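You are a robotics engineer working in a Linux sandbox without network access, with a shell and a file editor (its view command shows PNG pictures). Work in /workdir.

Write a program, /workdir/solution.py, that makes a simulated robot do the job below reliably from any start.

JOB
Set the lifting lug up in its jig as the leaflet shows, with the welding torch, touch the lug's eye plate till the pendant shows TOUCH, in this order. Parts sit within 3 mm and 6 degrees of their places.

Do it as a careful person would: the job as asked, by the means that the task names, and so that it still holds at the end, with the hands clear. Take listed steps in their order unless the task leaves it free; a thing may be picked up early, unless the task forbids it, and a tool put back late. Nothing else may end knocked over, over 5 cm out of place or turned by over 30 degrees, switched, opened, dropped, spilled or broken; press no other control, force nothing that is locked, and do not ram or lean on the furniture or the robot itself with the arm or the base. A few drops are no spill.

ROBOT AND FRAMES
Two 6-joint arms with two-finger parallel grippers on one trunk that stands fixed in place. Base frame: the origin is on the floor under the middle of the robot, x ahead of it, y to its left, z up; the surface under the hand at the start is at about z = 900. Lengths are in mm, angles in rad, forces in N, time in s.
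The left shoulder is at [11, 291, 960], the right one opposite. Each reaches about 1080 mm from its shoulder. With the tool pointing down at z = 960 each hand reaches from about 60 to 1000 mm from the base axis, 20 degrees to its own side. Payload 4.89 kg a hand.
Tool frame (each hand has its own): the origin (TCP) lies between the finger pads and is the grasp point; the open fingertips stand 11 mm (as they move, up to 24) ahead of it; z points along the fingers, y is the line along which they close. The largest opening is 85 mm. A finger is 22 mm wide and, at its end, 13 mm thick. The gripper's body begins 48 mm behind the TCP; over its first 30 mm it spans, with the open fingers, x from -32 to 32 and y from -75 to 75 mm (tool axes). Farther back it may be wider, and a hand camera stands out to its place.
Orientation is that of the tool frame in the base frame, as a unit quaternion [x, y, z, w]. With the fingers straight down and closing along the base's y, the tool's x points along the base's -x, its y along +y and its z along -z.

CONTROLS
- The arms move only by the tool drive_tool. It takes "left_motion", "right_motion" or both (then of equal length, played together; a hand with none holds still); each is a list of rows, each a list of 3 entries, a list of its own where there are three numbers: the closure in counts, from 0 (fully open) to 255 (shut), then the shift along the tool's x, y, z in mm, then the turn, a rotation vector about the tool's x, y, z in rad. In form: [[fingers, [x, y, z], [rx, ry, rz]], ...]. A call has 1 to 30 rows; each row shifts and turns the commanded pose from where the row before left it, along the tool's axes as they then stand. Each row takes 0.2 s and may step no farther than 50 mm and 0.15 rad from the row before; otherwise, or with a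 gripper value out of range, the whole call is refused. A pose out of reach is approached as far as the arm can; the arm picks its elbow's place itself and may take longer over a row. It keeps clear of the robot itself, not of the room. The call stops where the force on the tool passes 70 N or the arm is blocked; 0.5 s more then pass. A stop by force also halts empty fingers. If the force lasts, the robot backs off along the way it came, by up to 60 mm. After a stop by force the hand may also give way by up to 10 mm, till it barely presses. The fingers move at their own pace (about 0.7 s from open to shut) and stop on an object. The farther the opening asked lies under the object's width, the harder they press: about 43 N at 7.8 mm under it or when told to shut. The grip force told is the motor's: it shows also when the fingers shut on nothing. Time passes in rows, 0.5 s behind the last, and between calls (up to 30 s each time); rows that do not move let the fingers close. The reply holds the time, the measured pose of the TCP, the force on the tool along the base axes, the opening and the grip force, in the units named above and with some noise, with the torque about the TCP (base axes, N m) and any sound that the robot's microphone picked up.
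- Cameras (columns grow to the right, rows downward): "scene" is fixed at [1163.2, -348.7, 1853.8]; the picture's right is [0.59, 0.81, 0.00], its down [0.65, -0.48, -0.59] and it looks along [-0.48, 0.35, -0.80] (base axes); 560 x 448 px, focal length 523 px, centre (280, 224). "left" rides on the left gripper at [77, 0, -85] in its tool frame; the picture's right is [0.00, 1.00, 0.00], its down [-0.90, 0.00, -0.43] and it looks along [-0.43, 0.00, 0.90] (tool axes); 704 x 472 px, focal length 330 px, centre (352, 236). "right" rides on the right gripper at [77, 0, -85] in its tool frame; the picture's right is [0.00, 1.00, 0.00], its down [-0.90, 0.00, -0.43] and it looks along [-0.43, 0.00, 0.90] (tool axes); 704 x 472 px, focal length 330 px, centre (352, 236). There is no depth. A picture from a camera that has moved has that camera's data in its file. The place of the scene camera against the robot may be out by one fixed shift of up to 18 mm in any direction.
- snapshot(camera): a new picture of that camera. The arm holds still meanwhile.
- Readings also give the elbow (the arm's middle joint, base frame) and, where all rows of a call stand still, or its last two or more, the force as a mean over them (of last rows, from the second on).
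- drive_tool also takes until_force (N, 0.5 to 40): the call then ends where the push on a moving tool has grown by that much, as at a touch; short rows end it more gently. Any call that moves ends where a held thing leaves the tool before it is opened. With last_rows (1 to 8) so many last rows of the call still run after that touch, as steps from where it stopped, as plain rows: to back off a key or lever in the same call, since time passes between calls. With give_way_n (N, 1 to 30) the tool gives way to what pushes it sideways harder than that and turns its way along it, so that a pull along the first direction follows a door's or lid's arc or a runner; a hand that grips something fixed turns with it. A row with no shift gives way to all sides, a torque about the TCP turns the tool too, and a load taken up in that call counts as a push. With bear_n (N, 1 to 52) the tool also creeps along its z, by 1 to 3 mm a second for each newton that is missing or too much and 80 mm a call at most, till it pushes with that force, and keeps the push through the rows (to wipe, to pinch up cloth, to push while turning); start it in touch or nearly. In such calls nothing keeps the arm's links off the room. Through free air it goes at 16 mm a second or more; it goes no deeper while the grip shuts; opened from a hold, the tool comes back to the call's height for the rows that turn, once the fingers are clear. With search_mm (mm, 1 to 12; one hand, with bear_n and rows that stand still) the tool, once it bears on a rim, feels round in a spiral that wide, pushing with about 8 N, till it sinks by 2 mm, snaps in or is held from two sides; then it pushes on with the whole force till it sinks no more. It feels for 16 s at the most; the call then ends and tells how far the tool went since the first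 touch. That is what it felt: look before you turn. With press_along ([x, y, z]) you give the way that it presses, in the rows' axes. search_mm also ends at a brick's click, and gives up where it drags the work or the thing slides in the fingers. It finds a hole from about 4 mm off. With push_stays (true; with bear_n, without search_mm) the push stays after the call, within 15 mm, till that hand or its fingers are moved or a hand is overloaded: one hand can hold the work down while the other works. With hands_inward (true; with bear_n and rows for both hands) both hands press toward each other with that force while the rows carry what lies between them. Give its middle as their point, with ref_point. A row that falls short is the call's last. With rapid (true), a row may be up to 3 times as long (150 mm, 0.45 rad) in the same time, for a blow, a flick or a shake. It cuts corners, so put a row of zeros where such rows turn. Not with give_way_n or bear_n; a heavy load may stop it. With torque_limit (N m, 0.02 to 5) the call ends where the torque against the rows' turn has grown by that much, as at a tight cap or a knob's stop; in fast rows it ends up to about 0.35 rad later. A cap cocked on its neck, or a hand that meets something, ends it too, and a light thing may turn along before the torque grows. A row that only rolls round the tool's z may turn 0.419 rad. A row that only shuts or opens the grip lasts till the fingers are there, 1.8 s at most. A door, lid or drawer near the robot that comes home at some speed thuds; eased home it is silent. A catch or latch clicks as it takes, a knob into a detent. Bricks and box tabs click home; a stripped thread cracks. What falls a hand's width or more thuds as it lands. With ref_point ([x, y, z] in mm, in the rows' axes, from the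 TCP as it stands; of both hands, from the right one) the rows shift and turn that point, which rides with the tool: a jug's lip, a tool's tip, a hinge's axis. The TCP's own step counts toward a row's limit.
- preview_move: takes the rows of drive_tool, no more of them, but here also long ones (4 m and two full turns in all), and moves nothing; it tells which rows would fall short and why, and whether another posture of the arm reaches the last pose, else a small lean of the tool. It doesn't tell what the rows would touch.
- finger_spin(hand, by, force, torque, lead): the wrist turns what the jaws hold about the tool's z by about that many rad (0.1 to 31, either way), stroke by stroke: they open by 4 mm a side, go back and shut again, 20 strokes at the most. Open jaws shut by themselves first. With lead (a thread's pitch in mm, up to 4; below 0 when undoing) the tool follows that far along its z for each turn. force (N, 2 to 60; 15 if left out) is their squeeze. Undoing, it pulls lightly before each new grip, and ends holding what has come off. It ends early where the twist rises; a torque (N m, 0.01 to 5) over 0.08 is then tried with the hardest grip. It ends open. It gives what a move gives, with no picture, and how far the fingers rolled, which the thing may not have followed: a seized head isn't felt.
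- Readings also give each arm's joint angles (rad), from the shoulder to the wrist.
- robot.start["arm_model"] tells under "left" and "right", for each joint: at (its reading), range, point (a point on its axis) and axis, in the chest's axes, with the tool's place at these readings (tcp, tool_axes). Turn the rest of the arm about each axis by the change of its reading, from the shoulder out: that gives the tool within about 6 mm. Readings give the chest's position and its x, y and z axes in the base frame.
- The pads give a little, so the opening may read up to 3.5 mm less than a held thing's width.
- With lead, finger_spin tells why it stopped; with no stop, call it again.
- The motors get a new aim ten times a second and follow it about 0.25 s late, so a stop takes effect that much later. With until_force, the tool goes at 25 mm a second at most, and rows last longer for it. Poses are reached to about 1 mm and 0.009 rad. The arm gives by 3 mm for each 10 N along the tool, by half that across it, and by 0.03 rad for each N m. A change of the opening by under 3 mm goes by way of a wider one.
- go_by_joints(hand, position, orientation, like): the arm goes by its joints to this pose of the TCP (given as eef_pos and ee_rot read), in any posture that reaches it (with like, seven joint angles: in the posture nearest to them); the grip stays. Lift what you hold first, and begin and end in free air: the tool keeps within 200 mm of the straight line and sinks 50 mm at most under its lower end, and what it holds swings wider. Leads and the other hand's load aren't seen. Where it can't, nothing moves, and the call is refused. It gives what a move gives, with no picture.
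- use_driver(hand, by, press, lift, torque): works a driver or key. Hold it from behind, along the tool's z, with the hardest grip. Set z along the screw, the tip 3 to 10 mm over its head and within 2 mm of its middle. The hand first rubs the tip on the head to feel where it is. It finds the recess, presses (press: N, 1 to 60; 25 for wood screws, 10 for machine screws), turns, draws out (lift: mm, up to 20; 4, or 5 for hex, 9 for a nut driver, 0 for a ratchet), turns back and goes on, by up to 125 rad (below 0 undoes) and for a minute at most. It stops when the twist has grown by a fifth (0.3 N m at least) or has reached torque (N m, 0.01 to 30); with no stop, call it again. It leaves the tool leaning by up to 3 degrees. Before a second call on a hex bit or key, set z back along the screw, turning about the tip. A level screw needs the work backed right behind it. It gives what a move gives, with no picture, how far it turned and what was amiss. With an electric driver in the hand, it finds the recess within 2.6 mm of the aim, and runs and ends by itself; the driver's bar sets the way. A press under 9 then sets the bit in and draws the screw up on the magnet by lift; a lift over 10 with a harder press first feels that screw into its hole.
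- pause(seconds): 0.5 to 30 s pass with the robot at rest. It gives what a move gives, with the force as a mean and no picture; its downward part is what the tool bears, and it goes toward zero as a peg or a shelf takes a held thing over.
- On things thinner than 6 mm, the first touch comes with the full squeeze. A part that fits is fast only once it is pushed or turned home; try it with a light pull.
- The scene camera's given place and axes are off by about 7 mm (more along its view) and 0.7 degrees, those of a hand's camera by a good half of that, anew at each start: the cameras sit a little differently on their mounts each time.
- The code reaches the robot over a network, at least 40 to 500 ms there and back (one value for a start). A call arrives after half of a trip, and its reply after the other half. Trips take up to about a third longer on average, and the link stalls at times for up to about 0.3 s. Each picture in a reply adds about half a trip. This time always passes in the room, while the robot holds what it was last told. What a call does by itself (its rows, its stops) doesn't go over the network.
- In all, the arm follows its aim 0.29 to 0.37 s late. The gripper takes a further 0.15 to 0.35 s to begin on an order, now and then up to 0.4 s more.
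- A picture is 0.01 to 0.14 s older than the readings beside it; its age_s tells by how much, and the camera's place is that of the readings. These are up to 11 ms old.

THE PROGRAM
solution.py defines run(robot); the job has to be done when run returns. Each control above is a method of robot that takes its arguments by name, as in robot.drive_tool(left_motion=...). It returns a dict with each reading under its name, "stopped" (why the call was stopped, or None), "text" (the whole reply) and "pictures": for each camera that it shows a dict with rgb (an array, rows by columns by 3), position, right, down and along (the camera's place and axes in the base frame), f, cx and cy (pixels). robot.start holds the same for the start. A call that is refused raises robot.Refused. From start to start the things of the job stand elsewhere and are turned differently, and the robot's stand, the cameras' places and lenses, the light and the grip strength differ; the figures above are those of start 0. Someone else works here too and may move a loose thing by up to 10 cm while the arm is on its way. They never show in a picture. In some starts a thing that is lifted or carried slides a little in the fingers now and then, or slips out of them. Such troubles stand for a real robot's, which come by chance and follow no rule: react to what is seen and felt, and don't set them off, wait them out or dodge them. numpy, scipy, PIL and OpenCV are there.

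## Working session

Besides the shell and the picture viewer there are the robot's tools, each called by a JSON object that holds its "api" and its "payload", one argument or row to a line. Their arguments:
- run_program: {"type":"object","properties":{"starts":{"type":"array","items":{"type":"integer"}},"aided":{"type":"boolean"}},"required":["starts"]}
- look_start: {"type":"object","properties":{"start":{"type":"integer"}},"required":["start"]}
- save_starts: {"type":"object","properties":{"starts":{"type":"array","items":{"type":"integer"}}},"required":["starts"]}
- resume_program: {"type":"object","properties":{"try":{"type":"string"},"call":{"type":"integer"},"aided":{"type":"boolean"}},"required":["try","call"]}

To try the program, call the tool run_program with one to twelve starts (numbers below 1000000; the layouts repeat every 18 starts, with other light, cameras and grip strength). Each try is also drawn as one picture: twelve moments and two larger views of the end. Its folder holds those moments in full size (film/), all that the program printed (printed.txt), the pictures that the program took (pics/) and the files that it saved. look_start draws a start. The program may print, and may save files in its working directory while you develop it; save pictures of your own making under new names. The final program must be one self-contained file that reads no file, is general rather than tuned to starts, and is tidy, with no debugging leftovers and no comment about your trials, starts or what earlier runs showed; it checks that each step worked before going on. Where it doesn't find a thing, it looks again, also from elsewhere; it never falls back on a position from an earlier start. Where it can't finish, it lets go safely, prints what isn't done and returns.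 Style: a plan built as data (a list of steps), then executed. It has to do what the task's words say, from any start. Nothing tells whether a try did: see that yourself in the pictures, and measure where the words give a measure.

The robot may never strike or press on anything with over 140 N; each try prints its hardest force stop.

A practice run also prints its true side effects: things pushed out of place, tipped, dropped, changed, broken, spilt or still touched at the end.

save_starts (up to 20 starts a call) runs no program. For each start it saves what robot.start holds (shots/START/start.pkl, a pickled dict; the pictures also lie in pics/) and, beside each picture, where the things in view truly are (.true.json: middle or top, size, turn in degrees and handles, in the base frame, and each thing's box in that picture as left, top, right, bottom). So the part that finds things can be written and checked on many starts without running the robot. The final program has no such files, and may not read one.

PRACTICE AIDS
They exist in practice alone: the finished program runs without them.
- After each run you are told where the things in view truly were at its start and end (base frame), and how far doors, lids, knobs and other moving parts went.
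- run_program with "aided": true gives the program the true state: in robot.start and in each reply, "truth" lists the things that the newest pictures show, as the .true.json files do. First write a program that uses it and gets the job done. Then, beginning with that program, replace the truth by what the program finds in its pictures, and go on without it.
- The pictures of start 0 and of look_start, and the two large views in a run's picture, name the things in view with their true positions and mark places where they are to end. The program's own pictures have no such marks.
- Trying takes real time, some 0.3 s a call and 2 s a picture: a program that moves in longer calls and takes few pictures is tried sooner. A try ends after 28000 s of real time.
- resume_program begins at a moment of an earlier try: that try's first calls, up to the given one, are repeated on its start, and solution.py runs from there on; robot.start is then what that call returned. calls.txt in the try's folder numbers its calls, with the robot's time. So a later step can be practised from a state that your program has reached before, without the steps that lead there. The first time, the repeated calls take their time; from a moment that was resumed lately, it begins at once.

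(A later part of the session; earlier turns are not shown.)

{"api": "run_program", "payload": {
  "starts": [3000,3001,3002,3003,3004,400,401,402,403]
}}

```text
start 3000: the program ran to its end; ended at 447 s after 180 calls; force stops 0; side effects: none; picture: runs/036_start3000/film.png
truly, at the start (base frame, mm): lug jig middle [528.0, 105.0, 946.0], turned 71.0 degrees; slotted pad middle [498.0, -111.0, 920.0], turned -105.0 degrees; eye plate middle [583.0, -205.0, 949.0], turned -90.0 degrees; gusset middle [583.0, -52.0, 929.0], turned 0.0 degrees; gusset middle [583.0, -112.0, 929.0], turned 0.0 degrees; locating pin middle [511.0, -215.0, 930.0], turned -90.0 degrees; welding torch middle [904.0, 188.0, 917.0], turned 118.0 degrees; parts board middle [535.0, -150.0, 915.0], turned -90.0 degrees; arc enable button middle [682.0, -224.0, 961.0], slid to -0.0 (shut 0.0, open 2.0); clear button middle [683.0, -259.0, 963.0], slid to -0.0 (shut 0.0, open 2.0); leaflet middle [534.0, 455.0, 1033.0], turned -90.0 degrees; voltage trim knob middle [722.0, -214.0, 971.0], turned to -0.0 degrees (shut -90.0, open 90.0); gas test button middle [685.0, -294.0, 961.0], slid to -0.0 (shut 0.0, open 2.0); wire jog button middle [686.0, -329.0, 961.0], slid to -0.0 (shut 0.0, open 2.0); steel base plate middle [691.0, 253.0, 905.0], turned -90.0 degrees; upright steel tab middle [732.0, 245.0, 929.0], turned -90.0 degrees
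truly, at the end (base frame, mm): lug jig middle [528.0, 105.0, 946.0], turned 71.0 degrees; slotted pad middle [537.0, 102.0, 920.0], turned 71.0 degrees; eye plate middle [537.0, 101.0, 955.0], turned 71.0 degrees; gusset middle [583.0, -52.0, 929.0], turned 0.0 degrees; gusset middle [523.0, 107.0, 936.0], turned 160.0 degrees; locating pin middle [511.0, -215.0, 930.0], turned -90.0 degrees; welding torch middle [904.0, 188.0, 917.0], turned 118.0 degrees; steel base plate middle [691.0, 253.0, 905.0], turned -90.0 degrees; upright steel tab middle [732.0, 245.0, 929.0], turned -90.0 degrees; parts board middle [535.0, -150.0, 915.0], turned -90.0 degrees; red welding magnet middle [780.0, 282.0, 943.0], turned 0.0 degrees; short stop pin middle [679.0, 370.0, 910.0], turned -90.0 degrees; torch nozzle middle [837.0, 46.0, 917.0], turned 118.0 degrees; leaflet middle [534.0, 455.0, 1033.0], turned -90.0 degrees; arc enable button middle [682.0, -224.0, 961.0], slid to -0.0 (shut 0.0, open 2.0); voltage trim knob middle [722.0, -214.0, 971.0], turned to -0.0 degrees (shut -90.0, open 90.0)
truly, parts that move: arc enable button slides from 0 (shut) to 2 (open) mm: -0 at the start, -0 to -0 on the way, -0 at the end; clear button slides from 0 (shut) to 2 (open) mm: -0 at the start, -0 to -0 on the way, -0 at the end; voltage trim knob turns from -90 (shut) to 90 (open) degrees: -0 at the start, -0 to -0 on the way, -0 at the end; gas test button slides from 0 (shut) to 2 (open) mm: -0 at the start, -0 to -0 on the way, -0 at the end; wire jog button slides from 0 (shut) to 2 (open) mm: -0 at the start, -0 to -0 on the way, -0 at the end; pendant power switch turns from -12 (shut) to 12 (open) degrees: 12 at the start, 12 to 12 on the way, 12 at the end; jog direction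 switch turns from -12 (shut) to 12 (open) degrees: -12 at the start, -12 to -12 on the way, -12 at the end; emergency stop button slides from 0 (shut) to 5 (open) mm: 0 at the start, 0 to 0 on the way, 0 at the end
trouble (stand a gusset between the eye plate and the post): staged drop
calls 180 pics 45 real 615 cpu 83

start 3001: the program ran to its end; ended at 672 s after 229 calls; force stops 0; side effects: none; picture: runs/036_start3001/film.png
truly, at the start (base frame, mm): lug jig middle [386.0, 113.0, 946.0], turned -179.0 degrees; slotted pad middle [540.0, 99.0, 904.0], turned 158.0 degrees; eye plate middle [483.0, -155.0, 949.0], turned -90.0 degrees; gusset middle [483.0, -2.0, 929.0], turned 0.0 degrees; gusset middle [483.0, -62.0, 929.0], turned 0.0 degrees; locating pin middle [411.0, -165.0, 930.0], turned -90.0 degrees; welding torch middle [804.0, 238.0, 917.0], turned 118.0 degrees; upright steel tab middle [632.0, 295.0, 929.0], turned -90.0 degrees; steel base plate middle [591.0, 303.0, 905.0], turned -90.0 degrees; red welding magnet middle [680.0, 332.0, 943.0], turned 0.0 degrees; leaflet middle [435.0, 505.0, 1033.0], turned -90.0 degrees; short stop pin middle [579.0, 420.0, 910.0], turned -90.0 degrees; parts board middle [435.0, -100.0, 915.0], turned -90.0 degrees; arc enable button middle [582.0, -174.0, 961.0], slid to -0.0 (shut 0.0, open 2.0); clear button middle [583.0, -209.0, 963.0], slid to -0.0 (shut 0.0, open 2.0); voltage trim knob middle [622.0, -164.0, 971.0], turned to -0.0 degrees (shut -90.0, open 90.0)
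truly, at the end (base frame, mm): lug jig middle [386.0, 113.0, 946.0], turned -179.0 degrees; slotted pad middle [386.0, 123.0, 920.0], turned -179.0 degrees; eye plate middle [386.0, 123.0, 955.0], turned -179.0 degrees; gusset middle [483.0, -2.0, 929.0], turned 0.0 degrees; gusset middle [387.0, 108.0, 936.0], turned -89.0 degrees; locating pin middle [411.0, -165.0, 930.0], turned -90.0 degrees; welding torch middle [804.0, 238.0, 917.0], turned 118.0 degrees; parts board middle [435.0, -100.0, 915.0], turned -90.0 degrees; steel base plate middle [591.0, 303.0, 905.0], turned -90.0 degrees; upright steel tab middle [632.0, 295.0, 929.0], turned -90.0 degrees; arc enable button middle [582.0, -174.0, 961.0], slid to -0.0 (shut 0.0, open 2.0); red welding magnet middle [680.0, 332.0, 943.0], turned 0.0 degrees; torch nozzle middle [737.0, 96.0, 917.0], turned 118.0 degrees; voltage trim knob middle [622.0, -164.0, 971.0], turned to -0.0 degrees (shut -90.0, open 90.0); short stop pin middle [579.0, 420.0, 910.0], turned -90.0 degrees; leaflet middle [435.0, 505.0, 1033.0], turned -90.0 degrees
truly, parts that move: arc enable button slides from 0 (shut) to 2 (open) mm: -0 at the start, -0 to -0 on the way, -0 at the end; clear button slides from 0 (shut) to 2 (open) mm: -0 at the start, -0 to -0 on the way, -0 at the end; voltage trim knob turns from -90 (shut) to 90 (open) degrees: -0 at the start, -0 to -0 on the way, -0 at the end; gas test button slides from 0 (shut) to 2 (open) mm: -0 at the start, -0 to -0 on the way, -0 at the end; wire jog button slides from 0 (shut) to 2 (open) mm: -0 at the start, -0 to -0 on the way, -0 at the end; pendant power switch turns from -12 (shut) to 12 (open) degrees: 12 at the start, 12 to 12 on the way, 12 at the end; jog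 direction switch turns from -12 (shut) to 12 (open) degrees: -12 at the start, -12 to -12 on the way, -12 at the end; emergency stop button slides from 0 (shut) to 5 (open) mm: 0 at the start, 0 to 0 on the way, 0 at the end
trouble (stand a gusset between the eye plate and the post): staged drop
calls 229 pics 52 real 921 cpu 135

start 3002: the program ran to its end; ended at 595 s after 245 calls; force stops 0; side effects: none; picture: runs/036_start3002/film.png
truly, at the start (base frame, mm): lug jig middle [552.0, 113.0, 946.0], turned 132.0 degrees; slotted pad middle [550.0, -123.0, 918.0], turned 41.0 degrees; eye plate middle [633.0, -205.0, 949.0], turned -90.0 degrees; gusset middle [633.0, -52.0, 929.0], turned 0.0 degrees; gusset middle [633.0, -112.0, 929.0], turned 0.0 degrees; locating pin middle [561.0, -214.0, 930.0], turned -90.0 degrees; welding torch middle [954.0, 188.0, 917.0], turned 118.0 degrees; parts board middle [585.0, -150.0, 915.0], turned -90.0 degrees; clear button middle [733.0, -259.0, 963.0], slid to -0.0 (shut 0.0, open 2.0); arc enable button middle [732.0, -224.0, 961.0], slid to -0.0 (shut 0.0, open 2.0); gas test button middle [735.0, -294.0, 961.0], slid to -0.0 (shut 0.0, open 2.0); wire jog button middle [736.0, -329.0, 961.0], slid to -0.0 (shut 0.0, open 2.0); voltage trim knob middle [772.0, -214.0, 971.0], turned to -0.0 degrees (shut -90.0, open 90.0); leaflet middle [585.0, 455.0, 1033.0], turned -90.0 degrees; jog direction switch middle [777.0, -330.0, 964.0], turned to -12.0 degrees (shut -12.0, open 12.0); control pendant middle [781.0, -275.0, 933.0], turned -88.0 degrees
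truly, at the end (base frame, mm): lug jig middle [552.0, 114.0, 946.0], turned 132.0 degrees; slotted pad middle [559.0, 120.0, 920.0], turned -48.0 degrees; eye plate middle [559.0, 120.0, 955.0], turned -48.0 degrees; gusset middle [570.0, 130.0, 936.0], turned 42.0 degrees; gusset middle [548.0, 110.0, 936.0], turned -138.0 degrees; locating pin middle [561.0, -214.0, 930.0], turned -90.0 degrees; welding torch middle [954.0, 188.0, 917.0], turned 118.0 degrees; steel base plate middle [740.0, 253.0, 905.0], turned -90.0 degrees; upright steel tab middle [782.0, 245.0, 929.0], turned -90.0 degrees; parts board middle [585.0, -150.0, 915.0], turned -90.0 degrees; leaflet middle [585.0, 455.0, 1033.0], turned -90.0 degrees; short stop pin middle [729.0, 370.0, 910.0], turned -90.0 degrees; red welding magnet middle [830.0, 282.0, 943.0], turned 0.0 degrees; torch nozzle middle [887.0, 47.0, 917.0], turned 118.0 degrees; arc enable button middle [732.0, -224.0, 961.0], slid to -0.0 (shut 0.0, open 2.0); voltage trim knob middle [772.0, -214.0, 971.0], turned to -0.0 degrees (shut -90.0, open 90.0)
truly, parts that move: clear button slides from 0 (shut) to 2 (open) mm: -0 at the start, -0 to -0 on the way, -0 at the end; arc enable button slides from 0 (shut) to 2 (open) mm: -0 at the start, -0 to -0 on the way, -0 at the end; gas test button slides from 0 (shut) to 2 (open) mm: -0 at the start, -0 to -0 on the way, -0 at the end; wire jog button slides from 0 (shut) to 2 (open) mm: -0 at the start, -0 to -0 on the way, -0 at the end; voltage trim knob turns from -90 (shut) to 90 (open) degrees: -0 at the start, -0 to -0 on the way, -0 at the end; jog direction switch turns from -12 (shut) to 12 (open) degrees: -12 at the start, -12 to -12 on the way, -12 at the end;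 emergency stop button slides from 0 (shut) to 5 (open) mm: 0 at the start, 0 to 0 on the way, 0 at the end; pendant power switch turns from -12 (shut) to 12 (open) degrees: 12 at the start, 12 to 12 on the way, 12 at the end
trouble (stand a gusset on the other side): staged drop
calls 245 pics 54 real 786 cpu 91

start 3003: the program ran to its end; ended at 685 s after 243 calls; force stops 0; side effects: none; picture: runs/036_start3003/film.png
truly, at the start (base frame, mm): lug jig middle [437.0, 101.0, 946.0], turned 177.0 degrees; slotted pad middle [427.0, -94.0, 920.0], turned -90.0 degrees; eye plate middle [483.0, -205.0, 949.0], turned -90.0 degrees; gusset middle [483.0, -52.0, 929.0], turned 0.0 degrees; gusset middle [483.0, -112.0, 929.0], turned 0.0 degrees; locating pin middle [411.0, -215.0, 930.0], turned -90.0 degrees; welding torch middle [804.0, 188.0, 917.0], turned 118.0 degrees; arc enable button middle [582.0, -224.0, 961.0], slid to -0.0 (shut 0.0, open 2.0); leaflet middle [435.0, 455.0, 1033.0], turned -90.0 degrees; clear button middle [583.0, -259.0, 963.0], slid to -0.0 (shut 0.0, open 2.0); voltage trim knob middle [622.0, -214.0, 971.0], turned to -0.0 degrees (shut -90.0, open 90.0); parts board middle [435.0, -150.0, 915.0], turned -90.0 degrees; gas test button middle [585.0, -294.0, 961.0], slid to -0.0 (shut 0.0, open 2.0); upright steel tab middle [632.0, 245.0, 929.0], turned -90.0 degrees; wire jog button middle [586.0, -329.0, 961.0], slid to -0.0 (shut 0.0, open 2.0); short stop pin middle [579.0, 370.0, 910.0], turned -90.0 degrees
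truly, at the end (base frame, mm): lug jig middle [437.0, 101.0, 946.0], turned 177.0 degrees; slotted pad middle [438.0, 111.0, 920.0], turned 176.0 degrees; eye plate middle [438.0, 111.0, 955.0], turned 176.0 degrees; gusset middle [480.0, -49.0, 929.0], turned -2.0 degrees; gusset middle [437.0, 96.0, 936.0], turned -93.0 degrees; locating pin middle [405.0, -210.0, 930.0], turned -91.0 degrees; welding torch middle [804.0, 188.0, 917.0], turned 118.0 degrees; steel base plate middle [591.0, 253.0, 905.0], turned -90.0 degrees; upright steel tab middle [632.0, 245.0, 929.0], turned -90.0 degrees; parts board middle [430.0, -146.0, 915.0], turned -91.0 degrees; red welding magnet middle [680.0, 282.0, 943.0], turned 0.0 degrees; short stop pin middle [579.0, 370.0, 910.0], turned -90.0 degrees; torch nozzle middle [737.0, 46.0, 917.0], turned 118.0 degrees; leaflet middle [435.0, 455.0, 1033.0], turned -90.0 degrees; arc enable button middle [582.0, -224.0, 961.0], slid to -0.0 (shut 0.0, open 2.0); voltage trim knob middle [622.0, -214.0, 971.0], turned to -0.0 degrees (shut -90.0, open 90.0)
truly, parts that move: arc enable button slides from 0 (shut) to 2 (open) mm: -0 at the start, -0 to -0 on the way, -0 at the end; clear button slides from 0 (shut) to 2 (open) mm: -0 at the start, -0 to -0 on the way, -0 at the end; voltage trim knob turns from -90 (shut) to 90 (open) degrees: -0 at the start, -0 to -0 on the way, -0 at the end; gas test button slides from 0 (shut) to 2 (open) mm: -0 at the start, -0 to -0 on the way, -0 at the end; wire jog button slides from 0 (shut) to 2 (open) mm: -0 at the start, -0 to -0 on the way, -0 at the end; pendant power switch turns from -12 (shut) to 12 (open) degrees: 12 at the start, 12 to 12 on the way, 12 at the end; jog direction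 switch turns from -12 (shut) to 12 (open) degrees: -12 at the start, -12 to -12 on the way, -12 at the end; emergency stop button slides from 0 (shut) to 5 (open) mm: 0 at the start, 0 to 0 on the way, 0 at the end
trouble (stand a gusset between the eye plate and the post): staged drop
trouble (stand a gusset between the eye plate and the post): the right hand did not catch hold
calls 243 pics 56 real 1011 cpu 149

start 3004: the program ran to its end; ended at 1169 s after 410 calls; force stops 0; side effects: none; picture: runs/036_start3004/film.png
truly, at the start (base frame, mm): lug jig middle [425.0, 4.0, 946.0], turned 88.0 degrees; slotted pad middle [352.0, -150.0, 918.0], turned -75.0 degrees; eye plate middle [483.0, -305.0, 949.0], turned -90.0 degrees; gusset middle [483.0, -152.0, 929.0], turned 0.0 degrees; gusset middle [483.0, -212.0, 929.0], turned 0.0 degrees; locating pin middle [411.0, -315.0, 930.0], turned -90.0 degrees; welding torch middle [804.0, 88.0, 917.0], turned 118.0 degrees; arc enable button middle [582.0, -324.0, 961.0], slid to -0.0 (shut 0.0, open 2.0); voltage trim knob middle [622.0, -314.0, 971.0], turned to -0.0 degrees (shut -90.0, open 90.0); clear button middle [583.0, -359.0, 963.0], slid to -0.0 (shut 0.0, open 2.0); gas test button middle [585.0, -394.0, 961.0], slid to -0.0 (shut 0.0, open 2.0); pendant power switch middle [662.0, -314.0, 964.0], turned to 12.0 degrees (shut -12.0, open 12.0); parts board middle [435.0, -250.0, 915.0], turned -90.0 degrees; wire jog button middle [586.0, -429.0, 961.0], slid to -0.0 (shut 0.0, open 2.0); control pendant middle [631.0, -375.0, 933.0], turned -88.0 degrees; jog direction switch middle [627.0, -431.0, 964.0], turned to -12.0 degrees (shut -12.0, open 12.0)
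truly, at the end (base frame, mm): lug jig middle [425.0, 4.0, 946.0], turned 88.0 degrees; slotted pad middle [435.0, 4.0, 920.0], turned 88.0 degrees; eye plate middle [435.0, 4.0, 955.0], turned 88.0 degrees; gusset middle [483.0, -152.0, 929.0], turned 0.0 degrees; gusset middle [420.0, 5.0, 936.0], turned 178.0 degrees; locating pin middle [411.0, -314.0, 930.0], turned -90.0 degrees; welding torch middle [804.0, 88.0, 917.0], turned 118.0 degrees; steel base plate middle [591.0, 153.0, 905.0], turned -90.0 degrees; upright steel tab middle [632.0, 145.0, 929.0], turned -90.0 degrees; parts board middle [435.0, -250.0, 915.0], turned -90.0 degrees; red welding magnet middle [680.0, 182.0, 943.0], turned 0.0 degrees; short stop pin middle [579.0, 270.0, 910.0], turned -90.0 degrees; leaflet middle [435.0, 355.0, 1033.0], turned -90.0 degrees; torch nozzle middle [737.0, -54.0, 917.0], turned 118.0 degrees; arc enable button middle [582.0, -324.0, 961.0], slid to -0.0 (shut 0.0, open 2.0); voltage trim knob middle [622.0, -314.0, 971.0], turned to -0.0 degrees (shut -90.0, open 90.0)
truly, parts that move: arc enable button slides from 0 (shut) to 2 (open) mm: -0 at the start, -0 to -0 on the way, -0 at the end; voltage trim knob turns from -90 (shut) to 90 (open) degrees: -0 at the start, -0 to -0 on the way, -0 at the end; clear button slides from 0 (shut) to 2 (open) mm: -0 at the start, -0 to -0 on the way, -0 at the end; gas test button slides from 0 (shut) to 2 (open) mm: -0 at the start, -0 to -0 on the way, -0 at the end; pendant power switch turns from -12 (shut) to 12 (open) degrees: 12 at the start, 12 to 12 on the way, 12 at the end; wire jog button slides from 0 (shut) to 2 (open) mm: -0 at the start, -0 to -0 on the way, -0 at the end; jog direction switch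 turns from -12 (shut) to 12 (open) degrees: -12 at the start, -12 to -12 on the way, -12 at the end; emergency stop button slides from 0 (shut) to 5 (open) mm: 0 at the start, 0 to 0 on the way, 0 at the end
trouble (stand a gusset between the eye plate and the post): staged drop
trouble (stand a gusset between the eye plate and the post): the thing slipped out of the fingers
trouble (stand a gusset between the eye plate and the post): the thing slipped out of the fingers
calls 410 pics 98 real 1442 cpu 180

start 400: the program ran to its end; ended at 679 s after 279 calls; force stops 0; side effects: none; picture: runs/036_start400/film.png
truly, at the start (base frame, mm): lug jig middle [485.0, 65.0, 946.0], turned -90.0 degrees; slotted pad middle [439.0, -164.0, 920.0], turned 48.0 degrees; eye plate middle [550.0, -262.0, 949.0], turned -86.0 degrees; gusset middle [540.0, -110.0, 929.0], turned 4.0 degrees; gusset middle [544.0, -169.0, 929.0], turned 4.0 degrees; locating pin middle [479.0, -276.0, 930.0], turned -86.0 degrees; welding torch middle [854.0, 138.0, 917.0], turned 118.0 degrees; arc enable button middle [632.0, -274.0, 961.0], slid to -0.0 (shut 0.0, open 2.0); clear button middle [633.0, -309.0, 963.0], slid to -0.0 (shut 0.0, open 2.0); voltage trim knob middle [672.0, -264.0, 971.0], turned to -0.0 degrees (shut -90.0, open 90.0); gas test button middle [635.0, -344.0, 961.0], slid to -0.0 (shut 0.0, open 2.0); parts board middle [498.0, -211.0, 915.0], turned -86.0 degrees; wire jog button middle [636.0, -379.0, 961.0], slid to -0.0 (shut 0.0, open 2.0); pendant power switch middle [712.0, -264.0, 964.0], turned to 12.0 degrees (shut -12.0, open 12.0); jog direction switch middle [677.0, -381.0, 964.0], turned to -12.0 degrees (shut -12.0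, open 12.0); control pendant middle [681.0, -325.0, 933.0], turned -88.0 degrees
truly, at the end (base frame, mm): lug jig middle [485.0, 66.0, 946.0], turned -90.0 degrees; slotted pad middle [475.0, 66.0, 920.0], turned -90.0 degrees; eye plate middle [475.0, 66.0, 955.0], turned 90.0 degrees; gusset middle [460.0, 66.0, 936.0], turned -180.0 degrees; gusset middle [490.0, 66.0, 936.0], turned 0.0 degrees; locating pin middle [500.0, 66.0, 972.0], turned -90.0 degrees; welding torch middle [853.0, 139.0, 917.0], turned 110.0 degrees; parts board middle [498.0, -211.0, 915.0], turned -86.0 degrees; arc enable button middle [632.0, -274.0, 961.0], slid to -0.0 (shut 0.0, open 2.0); clear button middle [633.0, -309.0, 963.0], slid to -0.0 (shut 0.0, open 2.0); gas test button middle [635.0, -344.0, 961.0], slid to -0.0 (shut 0.0, open 2.0); voltage trim knob middle [672.0, -264.0, 971.0], turned to -0.0 degrees (shut -90.0, open 90.0); wire jog button middle [636.0, -379.0, 961.0], slid to -0.0 (shut 0.0, open 2.0); jog direction switch middle [677.0, -381.0, 964.0], turned to -12.0 degrees (shut -12.0, open 12.0); leaflet middle [485.0, 405.0, 1033.0], turned -90.0 degrees; pendant power switch middle [712.0, -264.0, 964.0], turned to 12.0 degrees (shut -12.0, open 12.0)
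truly, parts that move: arc enable button slides from 0 (shut) to 2 (open) mm: -0 at the start, -0 to -0 on the way, -0 at the end; clear button slides from 0 (shut) to 2 (open) mm: -0 at the start, -0 to -0 on the way, -0 at the end; voltage trim knob turns from -90 (shut) to 90 (open) degrees: -0 at the start, -0 to -0 on the way, -0 at the end; gas test button slides from 0 (shut) to 2 (open) mm: -0 at the start, -0 to -0 on the way, -0 at the end; wire jog button slides from 0 (shut) to 2 (open) mm: -0 at the start, -0 to -0 on the way, -0 at the end; pendant power switch turns from -12 (shut) to 12 (open) degrees: 12 at the start, 12 to 12 on the way, 12 at the end; jog direction switch turns from -12 (shut) to 12 (open) degrees: -12 at the start, -12 to -12 on the way, -12 at the end; emergency stop button slides from 0 (shut) to 5 (open) mm: 0 at the start, 0 to 0 on the way, 0 at the end
calls 279 pics 64 real 1024 cpu 92

start 401: the program ran to its end; ended at 661 s after 278 calls; force stops 0; side effects: none; picture: runs/036_start401/film.png
truly, at the start (base frame, mm): lug jig middle [585.0, 65.0, 946.0], turned -90.0 degrees; slotted pad middle [523.0, -143.0, 920.0], turned 137.0 degrees; eye plate middle [633.0, -255.0, 949.0], turned -90.0 degrees; gusset middle [633.0, -102.0, 929.0], turned 0.0 degrees; gusset middle [633.0, -162.0, 929.0], turned 0.0 degrees; locating pin middle [561.0, -265.0, 930.0], turned -90.0 degrees; welding torch middle [954.0, 138.0, 917.0], turned 118.0 degrees; parts board middle [585.0, -200.0, 915.0], turned -90.0 degrees; arc enable button middle [732.0, -274.0, 961.0], slid to -0.0 (shut 0.0, open 2.0); leaflet middle [585.0, 405.0, 1033.0], turned -90.0 degrees; clear button middle [733.0, -309.0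, 963.0], slid to -0.0 (shut 0.0, open 2.0); gas test button middle [735.0, -344.0, 961.0], slid to -0.0 (shut 0.0, open 2.0); voltage trim knob middle [772.0, -264.0, 971.0], turned to -0.0 degrees (shut -90.0, open 90.0); wire jog button middle [736.0, -379.0, 961.0], slid to -0.0 (shut 0.0, open 2.0); steel base plate middle [741.0, 203.0, 905.0], turned -90.0 degrees; upright steel tab middle [782.0, 195.0, 929.0], turned -90.0 degrees
truly, at the end (base frame, mm): lug jig middle [585.0, 65.0, 946.0], turned -90.0 degrees; slotted pad middle [575.0, 64.0, 920.0], turned -90.0 degrees; eye plate middle [575.0, 64.0, 955.0], turned -90.0 degrees; gusset middle [560.0, 64.0, 936.0], turned 180.0 degrees; gusset middle [590.0, 65.0, 936.0], turned 0.0 degrees; locating pin middle [600.0, 65.0, 972.0], turned -90.0 degrees; welding torch middle [951.0, 139.0, 917.0], turned 111.0 degrees; parts board middle [585.0, -200.0, 915.0], turned -90.0 degrees; arc enable button middle [732.0, -274.0, 961.0], slid to -0.0 (shut 0.0, open 2.0); clear button middle [733.0, -309.0, 963.0], slid to -0.0 (shut 0.0, open 2.0)
truly, parts that move: arc enable button slides from 0 (shut) to 2 (open) mm: -0 at the start, -0 to -0 on the way, -0 at the end; clear button slides from 0 (shut) to 2 (open) mm: -0 at the start, -0 to -0 on the way, -0 at the end; gas test button slides from 0 (shut) to 2 (open) mm: -0 at the start, -0 to -0 on the way, -0 at the end; voltage trim knob turns from -90 (shut) to 90 (open) degrees: -0 at the start, -0 to -0 on the way, -0 at the end; wire jog button slides from 0 (shut) to 2 (open) mm: -0 at the start, -0 to -0 on the way, -0 at the end; jog direction switch turns from -12 (shut) to 12 (open) degrees: -12 at the start, -12 to -12 on the way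, -12 at the end; pendant power switch turns from -12 (shut) to 12 (open) degrees: 12 at the start, 12 to 12 on the way, 12 at the end; torch trigger turns from 0 (shut) to 9 (open) degrees: -0 at the start, -0 to -0 on the way, -0 at the end
calls 278 pics 65 real 975 cpu 88

start 402: the program ran to its end; ended at 702 s after 268 calls; force stops 0; side effects: none; picture: runs/036_start402/film.png
truly, at the start (base frame, mm): lug jig middle [545.0, 154.0, 946.0], turned 117.0 degrees; slotted pad middle [472.0, -17.0, 920.0], turned 93.0 degrees; eye plate middle [583.0, -155.0, 949.0], turned -90.0 degrees; gusset middle [583.0, -2.0, 929.0], turned 0.0 degrees; gusset middle [583.0, -62.0, 929.0], turned 0.0 degrees; locating pin middle [511.0, -164.0, 930.0], turned -90.0 degrees; welding torch middle [904.0, 238.0, 917.0], turned 118.0 degrees; leaflet middle [535.0, 505.0, 1033.0], turned -90.0 degrees; parts board middle [535.0, -100.0, 915.0], turned -90.0 degrees; steel base plate middle [690.0, 303.0, 905.0], turned -90.0 degrees; short stop pin middle [679.0, 420.0, 910.0], turned -90.0 degrees; arc enable button middle [682.0, -174.0, 961.0], slid to -0.0 (shut 0.0, open 2.0); clear button middle [683.0, -209.0, 963.0], slid to -0.0 (shut 0.0, open 2.0); upright steel tab middle [732.0, 295.0, 929.0], turned -90.0 degrees; gas test button middle [685.0, -244.0, 961.0], slid to -0.0 (shut 0.0, open 2.0); wire jog button middle [686.0, -279.0, 961.0], slid to -0.0 (shut 0.0, open 2.0)
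truly, at the end (base frame, mm): lug jig middle [545.0, 154.0, 946.0], turned 117.0 degrees; slotted pad middle [554.0, 159.0, 920.0], turned -63.0 degrees; eye plate middle [554.0, 159.0, 955.0], turned -63.0 degrees; gusset middle [567.0, 166.0, 936.0], turned 27.0 degrees; gusset middle [540.0, 152.0, 936.0], turned -153.0 degrees; locating pin middle [532.0, 148.0, 972.0], turned 117.0 degrees; welding torch middle [901.0, 238.0, 917.0], turned 112.0 degrees; parts board middle [535.0, -100.0, 915.0], turned -90.0 degrees; clear button middle [683.0, -209.0, 963.0], slid to -0.0 (shut 0.0, open 2.0); gas test button middle [685.0, -244.0, 961.0], slid to -0.0 (shut 0.0, open 2.0); wire jog button middle [686.0, -279.0, 961.0], slid to -0.0 (shut 0.0, open 2.0); arc enable button middle [682.0, -174.0, 961.0], slid to -0.0 (shut 0.0, open 2.0); leaflet middle [535.0, 505.0, 1033.0], turned -90.0 degrees; voltage trim knob middle [722.0, -164.0, 971.0], turned to -0.0 degrees (shut -90.0, open 90.0); jog direction switch middle [727.0, -280.0, 964.0], turned to -12.0 degrees (shut -12.0, open 12.0)
truly, parts that move: arc enable button slides from 0 (shut) to 2 (open) mm: -0 at the start, -0 to -0 on the way, -0 at the end; clear button slides from 0 (shut) to 2 (open) mm: -0 at the start, -0 to -0 on the way, -0 at the end; gas test button slides from 0 (shut) to 2 (open) mm: -0 at the start, -0 to -0 on the way, -0 at the end; wire jog button slides from 0 (shut) to 2 (open) mm: -0 at the start, -0 to -0 on the way, -0 at the end; voltage trim knob turns from -90 (shut) to 90 (open) degrees: -0 at the start, -0 to -0 on the way, -0 at the end; jog direction switch turns from -12 (shut) to 12 (open) degrees: -12 at the start, -12 to -12 on the way, -12 at the end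; pendant power switch turns from -12 (shut) to 12 (open) degrees: 12 at the start, 12 to 12 on the way, 12 at the end; emergency stop button slides from 0 (shut) to 5 (open) mm: 0 at the start, 0 to 0 on the way, 0 at the end
calls 268 pics 64 real 1002 cpu 99

start 403: the program ran to its end; ended at 2505 s after 694 calls; force stops 0; side effects: none; picture: runs/036_start403/film.png
truly, at the start (base frame, mm): lug jig middle [467.0, 39.0, 946.0], turned 165.0 degrees; slotted pad middle [410.0, -163.0, 920.0], turned -43.0 degrees; eye plate middle [533.0, -305.0, 949.0], turned -90.0 degrees; gusset middle [533.0, -152.0, 929.0], turned 0.0 degrees; gusset middle [533.0, -212.0, 929.0], turned 0.0 degrees; locating pin middle [461.0, -315.0, 930.0], turned -90.0 degrees; welding torch middle [854.0, 88.0, 917.0], turned 118.0 degrees; arc enable button middle [632.0, -324.0, 961.0], slid to -0.0 (shut 0.0, open 2.0); voltage trim knob middle [672.0, -314.0, 971.0], turned to -0.0 degrees (shut -90.0, open 90.0); parts board middle [485.0, -250.0, 915.0], turned -90.0 degrees; clear button middle [633.0, -359.0, 963.0], slid to -0.0 (shut 0.0, open 2.0); gas test button middle [635.0, -394.0, 961.0], slid to -0.0 (shut 0.0, open 2.0); pendant power switch middle [712.0, -314.0, 964.0], turned to 12.0 degrees (shut -12.0, open 12.0); wire jog button middle [636.0, -429.0, 961.0], slid to -0.0 (shut 0.0, open 2.0); control pendant middle [681.0, -375.0, 933.0], turned -88.0 degrees; jog direction switch middle [677.0, -431.0, 964.0], turned to -12.0 degrees (shut -12.0, open 12.0)
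truly, at the end (base frame, mm): lug jig middle [467.0, 39.0, 946.0], turned 165.0 degrees; slotted pad middle [470.0, 49.0, 920.0], turned -15.0 degrees; eye plate middle [470.0, 49.0, 955.0], turned -15.0 degrees; gusset middle [473.0, 64.0, 936.0], turned 75.0 degrees; gusset middle [466.0, 34.0, 936.0], turned -105.0 degrees; locating pin middle [464.0, 26.0, 972.0], turned 165.0 degrees; welding torch middle [850.0, 89.0, 917.0], turned 111.0 degrees; parts board middle [485.0, -250.0, 915.0], turned -90.0 degrees; arc enable button middle [632.0, -324.0, 961.0], slid to -0.0 (shut 0.0, open 2.0); clear button middle [633.0, -359.0, 963.0], slid to -0.0 (shut 0.0, open 2.0); voltage trim knob middle [672.0, -314.0, 971.0], turned to -0.0 degrees (shut -90.0, open 90.0); gas test button middle [635.0, -394.0, 961.0], slid to -0.0 (shut 0.0, open 2.0); wire jog button middle [636.0, -429.0, 961.0], slid to -0.0 (shut 0.0, open 2.0); pendant power switch middle [712.0, -314.0, 964.0], turned to 12.0 degrees (shut -12.0, open 12.0); control pendant middle [681.0, -375.0, 933.0], turned -88.0 degrees; jog direction switch middle [677.0, -431.0, 964.0], turned to -12.0 degrees (shut -12.0, open 12.0)
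truly, parts that move: arc enable button slides from 0 (shut) to 2 (open) mm: -0 at the start, -0 to -0 on the way, -0 at the end; voltage trim knob turns from -90 (shut) to 90 (open) degrees: -0 at the start, -0 to -0 on the way, -0 at the end; clear button slides from 0 (shut) to 2 (open) mm: -0 at the start, -0 to -0 on the way, -0 at the end; gas test button slides from 0 (shut) to 2 (open) mm: -0 at the start, -0 to -0 on the way, -0 at the end; pendant power switch turns from -12 (shut) to 12 (open) degrees: 12 at the start, 12 to 12 on the way, 12 at the end; wire jog button slides from 0 (shut) to 2 (open) mm: -0 at the start, -0 to -0 on the way, -0 at the end; jog direction switch turns from -12 (shut) to 12 (open) degrees: -12 at the start, -12 to -12 on the way, -12 at the end; torch trigger turns from 0 (shut) to 9 (open) degrees: -0 at the start, -0 to -0 on the way, -0 at the end
trouble (stand the eye plate in the long slot): the thing slipped out of the fingers
trouble (stand the eye plate in the long slot): the eye plate was not found
trouble (stand the eye plate in the long slot): the eye plate was not found
trouble (stand the eye plate in the long slot): the eye plate is no longer where it was
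calls 694 pics 246 real 3276 cpu 1014
```

```bash
cd /workdir; grep -n "##\|TRUE eye\|examine\|changed_places\|choose_\|stand_in" runs/036_start403/log.txt | cut -c1-170 | head -90
```

```text
1:## survey call None t0.0 cpu1
18:## pad call 14 t46.4 cpu22
23:  examine: True [ 409.9 -163.2  919.3] y137.3 t0.0 (21s)
24:  choose_grasp: pad [37.   2.5 17.7  0.  -0.   0. ] cost 0.31
43:## eye plate call 45 t121.1 cpu30
48:  choose_grasp: eye plate [-0.  0. 69.  0. -0.  0.] cost 0.00
53:## trouble (stand the eye plate in the long slot): the thing slipped out of the fingers
54:## eye plate call 64 t165.0 cpu32
69:  changed_places: 12 [[503.5665375431719, -285.76625628526534, 903.4235220715829], [433.5665375431719, -130.76625628526534, 903.4235220715829], [598.5665375431719, 49.
80:  examine: False  (49s)
91:  examine: False  (72s)
102:  examine: False  (109s)
114:  examine: False  (41s)
122:  examine: False  (30s)
134:  examine: False  (44s)
146:  examine: False  (55s)
158:  examine: False  (52s)
166:  examine: False  (42s)
182:  examine: False  (42s)
194:  examine: False  (41s)
195:## trouble (stand the eye plate in the long slot): the eye plate was not found
196:## eye plate call 201 t826.5 cpu411
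211:  changed_places: 13 [[503.5665375431719, -285.76625628526534, 903.4235220715829], [438.5665375431719, -130.76625628526534, 913.4235220715829], [598.5665375431719, 44
222:  examine: False  (50s)
233:  examine: False  (61s)
244:  examine: False  (69s)
256:  examine: False  (39s)
264:  examine: False  (33s)
276:  examine: False  (39s)
284:  examine: False  (31s)
296:  examine: False  (39s)
304:  examine: False  (29s)
316:  examine: False  (42s)
328:  examine: False  (36s)
336:  examine: False  (26s)
348:  examine: False  (31s)
360:  examine: False  (34s)
361:## trouble (stand the eye plate in the long slot): the eye plate was not found
362:## eye plate call 361 t1562.7 cpu815
377:  changed_places: 11 [[503.5665375431719, -285.76625628526534, 903.4235220715829], [508.5665375431719, 94.23374371473466, 963.4235220715829], [838.5665375431719, 59.2
388:  examine: False  (42s)
399:  examine: True [469.6 125.5 926.3] y-71.9 t81.4 (52s)
400:  choose_grasp: NONE
401:  choose_pinch: eye plate slot True NONE
402:  choose_pinch: eye plate slot False w77.6/85 slant 26 [  9.3  -1.6  31.2 -73.7 -61.9  61.9] cost 0.56
405:## trouble (stand the eye plate in the long slot): the eye plate is no longer where it was
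406:## eye plate call 405 t1733.0 cpu886
414:  examine: False  (23s)
425:  changed_places: 14 [[504.6299017664973, -269.48419838865595, 903.4235220715829], [504.6299017664973, 125.51580161134403, 903.4235220715829], [634.6299017664974, 115
436:  examine: True [ 531.2 -305.5  930.7] y89.5 t30.5 (45s)
437:  choose_grasp: eye plate [-0.  0. 69.  0. -0.  0.] cost 0.00
456:## inner gusset call 472 t1915.8 cpu937
461:  choose_grasp: inner gusset [ 9.5  0.  32.   0.  -0.   0. ] cost 0.00
483:## outer gusset call 508 t1996.7 cpu942
488:  choose_grasp: outer gusset [ 9.5  0.  32.   0.  -0.   0. ] cost 0.00
512:## pin call 538 t2067.2 cpu947
517:  choose_pin_grasp: 83.0 [-2.5  0.  12.5  0.  40.   0. ] roll -40
546:## pin call 579 t2180.1 cpu967
547:  choose_pin_grasp: 15.7 [-13.   -0.   16.3   0.   -0.  180. ] roll 0
573:## torch call 606 t2249.8 cpu975
600:## touch call 637 t2328.6 cpu987
601:  choose_touch: [ 28.9   0.  -24. ] tip [484.9  44.5 987.1] n [ 68.6 -18.1  70.5]
612:  choose_touch: [ 28.7   1.8 -22.5] tip [484.9  44.5 987.1] n [ 68.6 -18.1  70.5]
621:## torch back call 663 t2408.2 cpu1001
634:## clear call 689 t2485.8 cpu1010
645:## done
```

```bash
cd /workdir; for s in 3000 3001 3002 3003 3004; do echo == $s; sed -n '/STAGED/,$p' runs/036_start$s/log.txt | grep "STAGED\|trouble\|examine\|choose_\|stand_in\|insert" | cut -c1-130 | head -24; done
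```

```text
== 3000
STAGED DROP inner gusset [516.8 103.3 990.7]
## trouble (stand a gusset between the eye plate and the post): staged drop
  examine: True [517.  103.3 932.5] y161.2 t1.2 (65s)
  choose_grasp: NONE
  choose_pinch: inner gusset slot True w5/17 slant 1 [  4.   0.  37.   0. 180.   0.] cost 0.88 (12s)
  stand_in_slot: True [ 581.6 -112.1  918.4] y-0.2 t0.2 (23s)
  choose_grasp: inner gusset [ 9.5  0.  32.   0.  -0.   0. ] cost 0.00
  insert: True [-0.1 -0.3 -0.7 -0.1  0.  -0.3] (15s)
== 3001
STAGED DROP inner gusset [383.7 104.9 999.7]
## trouble (stand a gusset between the eye plate and the post): staged drop
  examine: True [390.7 101.4 926.8] y-91.9 t90.0 (37s)
  choose_grasp: NONE
  choose_pinch: inner gusset slot True NONE
  choose_pinch: inner gusset slot False NONE (21s)
  choose_sweep: inner gusset in jig [-15.2  12.2  27.8] [368.9  97.3 950.7] y91.3 t0.0 -> [423.9  98.5 950.7] (35s)
  examine: True [440.5 102.8 926. ] y-89.9 t76.8 (31s)
  choose_grasp: NONE
  choose_pinch: inner gusset slot True NONE
  choose_pinch: inner gusset slot False w23/35 slant 3 [ -0.  -19.9   6.  -61.9  61.9  73.7] cost 0.62
  stand_in_slot: False [440.3 101.7 985.8] y-90.0 t76.8
  choose_pinch: inner gusset slot True NONE
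  choose_pinch: inner gusset slot True w23/35 slant 50 [  -0.   -22.6   20.9 -104.1  104.1   37.9] cost 1.51
  choose_spot: [625.5 -14.4 903.2] y-120.0 t90.0
  examine: True [626.2 -13.5 902.3] y-121.1 t90.0 (33s)
  choose_grasp: NONE
  choose_pinch: inner gusset slot True w23/35 slant 50 [  -0.   -22.6   20.9 -104.1  104.1   37.9] cost 1.51
  stand_in_slot: True [483.6 -62.2 924.2] y-0.3 t0.1 (33s)
  choose_grasp: inner gusset [ 9.5  0.  32.   0.  -0.   0. ] cost 0.00
  insert: True [-0.6  0.3 -0.4 -0.   0.2 -0. ] (36s)
== 3002
STAGED DROP outer gusset [ 569.9  136.2 1007.5]
## trouble (stand a gusset on the other side): staged drop
  examine: True [658.3 216.  911.7] y-8.3 t89.5 (17s)
  choose_grasp: NONE
  choose_pinch: outer gusset slot True NONE
  choose_pinch: outer gusset slot False w37.6/49.6 slant 21 [ 16.9  -7.5  11.2  58.6 -83.7 -83.7] cost 1.07
  stand_in_slot: False [657.9 217.4 972.9] y-8.5 t89.4
  choose_pinch: outer gusset slot True w23/35 slant 50 [  -0.   -22.6   20.9 -104.1  104.1   37.9] cost 1.51
  choose_spot: [792.8 -58.9 909. ] y120.0 t90.0
  examine: True [791.7 -59.  902.5] y118.2 t90.0 (38s)
  choose_grasp: NONE
  choose_pinch: outer gusset slot True w23/35 slant 50 [  -0.   -22.6   20.9 -104.1  104.1   37.9] cost 1.51
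  stand_in_slot: True [ 634.2 -112.   925.9] y0.2 t0.4 (30s)
  choose_grasp: outer gusset [ 9.5  0.  32.   0.  -0.   0. ] cost 0.00
  insert: True [ 0.5  0.1 -0.6 -0.   0.1 -0.4] (26s)
== 3003
STAGED DROP inner gusset [443.2  91.5 988.6]
## trouble (stand a gusset between the eye plate and the post): staged drop
  examine: True [432.3  96.7 927.5] y-1.6 t84.8 (69s)
  choose_grasp: NONE
  choose_pinch: inner gusset slot True NONE
  choose_pinch: inner gusset slot False w23/35 slant 6 [  0.   23.3  14.   69.3 -69.3  69.3] cost 1.69 (25s)
## trouble (stand a gusset between the eye plate and the post): the right hand did not catch hold
  examine: True [423.1  96.7 926.6] y-1.7 t90.0 (36s)
  choose_grasp: NONE
  choose_pinch: inner gusset slot True NONE
  choose_pinch: inner gusset slot False w23/35 slant 0 [  0.   23.3   9.5  69.3  69.3 -69.3] cost 1.01 (15s)
  stand_in_slot: False [423.2  95.9 986.4] y-1.6 t89.7
  choose_pinch: inner gusset slot True NONE
  choose_pinch: inner gusset slot True NONE
  choose_pinch: inner gusset slot True NONE
  choose_pinch: inner gusset slot True w23/35 slant 50 [  0.   22.6  20.9 104.1 104.1 -37.9] cost 1.51
  choose_spot: [645.1 -64.7 903.3] y-60.0 t90.0
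  examine: True [646.6 -63.3 902.3] y-59.1 t90.0 (36s)
  choose_grasp: NONE
  choose_pinch: inner gusset slot True w23/35 slant 50 [  0.   22.6  20.9 104.1 104.1 -37.9] cost 1.51
  stand_in_slot: True [ 484.4 -111.9  921.7] y178.7 t1.4 (71s)
  examine: True [ 483.8 -110.1  918.2] y179.0 t6.1 (27s)
  choose_grasp: inner gusset [ 9.5  0.  32.   0.  -0.   0. ] cost 0.00
  insert: True [-0.7 -1.3  0.3 -0.1  0.7 -0.2] (29s)
== 3004
STAGED DROP inner gusset [ 414.2    5.9 1002.3]
## trouble (stand a gusset between the eye plate and the post): staged drop
  examine: True [417.1  -5.2 926.5] y174.8 t90.0 (42s)
  choose_grasp: NONE
  choose_pinch: inner gusset slot True NONE
  choose_pinch: inner gusset slot False NONE (31s)
  choose_sweep: inner gusset in jig [-20.5   8.1  26.9] [411.2  17.  950.3] y178.0 t0.0 -> [409.3 -38.  950.3] (13s)
  examine: True [414.9 -55.  917.6] y178.0 t90.0 (26s)
  choose_grasp: NONE
  choose_pinch: inner gusset slot True w23/35 slant 50 [  -0.   -22.6   20.9 -104.1  104.1   37.9] cost 1.51
  stand_in_slot: False [ 482.1 -215.1  969.9] y1.1 t4.3 (14s)
  choose_pinch: inner gusset slot True w23/35 slant 50 [  -0.   -22.6   20.9 -104.1  104.1   37.9] cost 1.51
  choose_spot: [ 634.8 -179.4  904.3] y0.0 t83.8
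  examine: True [ 634.4 -180.7  902.5] y-1.4 t90.0 (24s)
  choose_grasp: NONE
  choose_pinch: inner gusset slot True w23/35 slant 50 [  -0.   -22.6   20.9 -104.1  104.1   37.9] cost 1.51 (9s)
  stand_in_slot: False [ 484.1 -215.8  968.4] y1.2 t4.1
  choose_pinch: inner gusset slot True w23/35 slant 50 [  -0.   -22.6   20.9 -104.1  104.1   37.9] cost 1.51
  choose_spot: [ 634.8 -179.4  904.3] y0.0 t84.1
  examine: True [ 634.7 -180.3  902.5] y-0.2 t90.0 (23s)
  choose_grasp: NONE
  choose_pinch: inner gusset slot True w23/35 slant 50 [  -0.   -22.6   20.9 -104.1  104.1   37.9] cost 1.51
  stand_in_slot: False [ 481.6 -212.9  967.7] y0.7 t2.3 (9s)
  choose_pinch: inner gusset slot True w23/35 slant 50 [  -0.   -22.6   20.9 -104.1  104.1   37.9] cost 1.51
```

```bash
cd /workdir; sed -n '48,82p;405,440p' runs/036_start403/log.txt | cut -c1-200; cat dev/rv.py
```

```text
  choose_grasp: eye plate [-0.  0. 69.  0. -0.  0.] cost 0.00
 look 16 right call 52
  fit EYE v[16] 0.74 d[-0.2  0.  -0.  -0.1  0.   0.4] -> [ 533.1 -305.4  917.1] y-90.0 t0.4
 c56 t150.7 r [ 532.6 -304.6  989.8] y89.5 t0.6 F[ 0.6 -0.7  0.7] w25.5 {'until_force': 5}  
  shut: w6.3 F[-0.2 -0.7 -0.2]
## trouble (stand the eye plate in the long slot): the thing slipped out of the fingers
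## eye plate call 64 t165.0 cpu32
 look 17 right call 66
 look 18 right call 68
  fit BOARD v[17, 18] 0.77 d[-0.3  0.  -0.2 -0.  -0.   0. ] -> [ 485.1 -250.   899. ] y-90.0 t0.0
  best EYE v[17, 18] 0.27 d[-5.3 -0.1 -0.   1.1  0.   0.2] -> [ 532.9 -299.8  916.7] y-89.9 t1.1
 look 19 right call 70
 look 20 right call 72
  fit JIG v[19, 20] 0.89 d[-0.1  0.2 -0.2 -0.   0.  -0. ] -> [467.3  39.  898.8] y165.2 t0.0
 look 21 right call 74
 look 22 right call 77
 look 23 right call 80
 look 24 right call 83
 look 25 right call 86
 look 26 right call 88
 look 27 right call 90
  changed_places: 12 [[503.5665375431719, -285.76625628526534, 903.4235220715829], [433.5665375431719, -130.76625628526534, 903.4235220715829], [598.5665375431719, 49.23374371473466, 963.4235220715829
 look 28 right call 92
 look 29 right call 94
 look 30 right call 96
  refine: v[28, 29, 30] -0.58 d[  0.6  14.7  -0.4  33.7  -5.5 -11.3] mid [ 499.6 -287.9  897.7] (1s)
  rummage: v[28, 29, 30] 0.20[ 468. -310.  945.] 0.17[ 476. -311.  948.] 0.07[ 467. -313.  949.] 0.03[ 485. -289.  921.] (9s)
  refine: v[28, 29, 30] 0.06 d[ 11.5  -5.6 -10.    0.2 -16.6   0.8] mid [ 466.9 -313.7  932.9] (1s)
  refine: v[28, 29, 30] 0.11 d[-11.1 -11.9   2.8 -11.5   8.6   0.5] mid [ 469.1 -316.5  947.4] (0s)
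  rummage: v[28, 29, 30] 0.28[ 510. -302.  946.] 0.23[ 470. -314.  924.] 0.22[ 526. -298.  940.] 0.15[ 471. -315.  933.] (20s)
  refine: v[28, 29, 30] 0.31 d[-0.7  4.7  0.7  3.4  2.2  4.8] mid [ 512.6 -303.1  947.9] (0s)
  refine: v[28, 29, 30] -0.26 d[ 10.9   0.3   8.6  -0.2 -29.8  -0.6] mid [ 466.9 -312.5  917.8] (0s)
  examine: False  (49s)
 look 31 right call 98
 look 32 right call 100
## trouble (stand the eye plate in the long slot): the eye plate is no longer where it was
## eye plate call 405 t1733.0 cpu886
 look 174 right call 407
 look 175 right call 409
 look 176 right call 411
  refine: v[174, 175, 176] 0.16 d[  0.2  -0.3  -3.2  -0.3 -10.8  -1.5] mid [495.6 131.5 917.6] (1s)
  rummage: v[174, 175, 176] 0.24[474. 138. 931.] 0.19[482. 145. 924.] 0.17[491. 143. 925.] 0.16[489. 137. 931.] (8s)
  refine: v[174, 175, 176] 0.09 d[-11.1  13.9   3.8   9.6  11.7 -10. ] mid [473.8 128.8 934.7] (0s)
  refine: v[174, 175, 176] 0.00 d[  2.2   2.3  -0.9 -10.9   1.6   6.6] mid [475.7 147.7 918.5] (0s)
  examine: False  (23s)
 look 177 right call 413
 look 178 right call 415
  fit JIG v[177, 178] 0.93 d[ 0.   0.  -0.1 -0.  -0.  -0. ] -> [467.4  39.1 898.9] y165.2 t0.0
 look 179 right call 419
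 look 180 right call 422
 look 181 right call 424
 look 182 right call 429
 look 183 right call 431
 look 184 right call 434
 look 185 right call 437
  changed_places: 14 [[504.6299017664973, -269.48419838865595, 903.4235220715829], [504.6299017664973, 125.51580161134403, 903.4235220715829], [634.6299017664974, 115.51580161134403, 913.4235220715829
 look 186 right call 439
 look 187 right call 441
 look 188 right call 443
  refine: v[186, 187, 188] -0.47 d[  3.2  15.7   2.2  15.1   1.7 -12.3] mid [ 507.8 -261.9  904.5] (1s)
  rummage: v[186, 187, 188] 0.22[ 482. -297.  940.] 0.17[ 529. -293.  932.] 0.13[ 537. -237.  917.] 0.11[ 500. -280.  926.] (8s)
  refine: v[186, 187, 188] 0.16 d[-1.4  5.6  1.   9.8  0.7  5.1] mid [ 481.3 -296.4  940.1] (0s)
  refine: v[186, 187, 188] 0.20 d[ 1.2  3.6  9.1  3.1 -2.1  5.3] mid [ 532.9 -301.1  929.5] (0s)
  rummage: v[186, 187, 188] 0.51[ 514. -303.  956.] 0.34[ 511. -301.  955.] 0.31[ 512. -301.  950.] 0.18[ 480. -296.  957.] (20s)
  refine: v[186, 187, 188] 0.63 d[-6.8 -3.3  0.5 -2.9  8.1 -0.4] mid [ 515.4 -305.7  956.3] (1s)
  refine: v[186, 187, 188] 0.49 d[ 13.5   4.2   2.    3.7 -16.4  -2.6] mid [ 513.3 -305.7  955.4] (0s)
  examine: True [ 531.2 -305.5  930.7] y89.5 t30.5 (45s)
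  choose_grasp: eye plate [-0.  0. 69.  0. -0.  0.] cost 0.00
 look 189 right call 445
  fit EYE v[189] 0.75 d[-0.6  0.2 -0.   0.1 -0.  -0.7] -> [ 531.1 -306.1  930.6] y88.9 t30.4
 c449 t1865.9 r [ 494.6 -305.9  991.9] y-90.4 t30.3 F[ 0.9  0.2 -0.3] w24.2 {'until_force': 5}  
# offline helpers on a run's saved views
import sys,time,pickle,glob,json
exec(''.join(open(f).read() for f in sorted(glob.glob('/workdir/dev/p[1-7]_*.py'))))
np.set_printoptions(precision=2,suppress=True,linewidth=200)
def rv(run,n):
    d=pickle.load(open(sorted(glob.glob(f'/workdir/runs/{run}*/v{n:03d}.pkl'),key=len)[0],'rb'))
    v=View(d['picture'],d['mount'],[(gripper(round(w)),T) for w,T in d['hands']]); v.d=d; v.tool=d['hands'][0][1]; v.ltool=d['hands'][1][1]; v.poses=d['poses']; return v
def dd(T): v=untwist(T); return np.r_[v[:3],np.degrees(v[3:])]
def draw(v,items=(),k=2,crop=None,others=(),cols=((0,255,0),(255,0,255),(255,255,0),(0,255,255)),at=None):
    im=cv2.resize(v.rgb,None,fx=k,fy=k,interpolation=cv2.INTER_CUBIC); allp=[]
    for i,(sh,T) in enumerate(items):
        _,px,_,_=v.edges(sh,T,others); allp+=list(px)
        for p in px: cv2.circle(im,tuple(np.round(((p+.5)*k-.5)*16).astype(int)),12,cols[i%len(cols)],-1,cv2.LINE_AA,4)
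    if crop:
        c=(np.array(at) if at is not None else np.mean(allp,0) if allp else v.centre)*k; x0,y0=np.clip(c-np.array(crop)/2,0,np.array(im.shape[1::-1])-crop).astype(int); im=im[y0:y0+crop[1],x0:x0+crop[0]]
    return im
def sheet(ims,cols=2,out='/tmp/o.png'):
    h,w=max(i.shape[0] for i in ims),max(i.shape[1] for i in ims); S=np.zeros((h*((len(ims)+cols-1)//cols),w*cols,3),np.uint8)
    for k,i in enumerate(ims): S[k//cols*h:k//cols*h+i.shape[0],k%cols*w:k%cols*w+i.shape[1]]=i
    cv2.imwrite(out,S[:,:,::-1])
```

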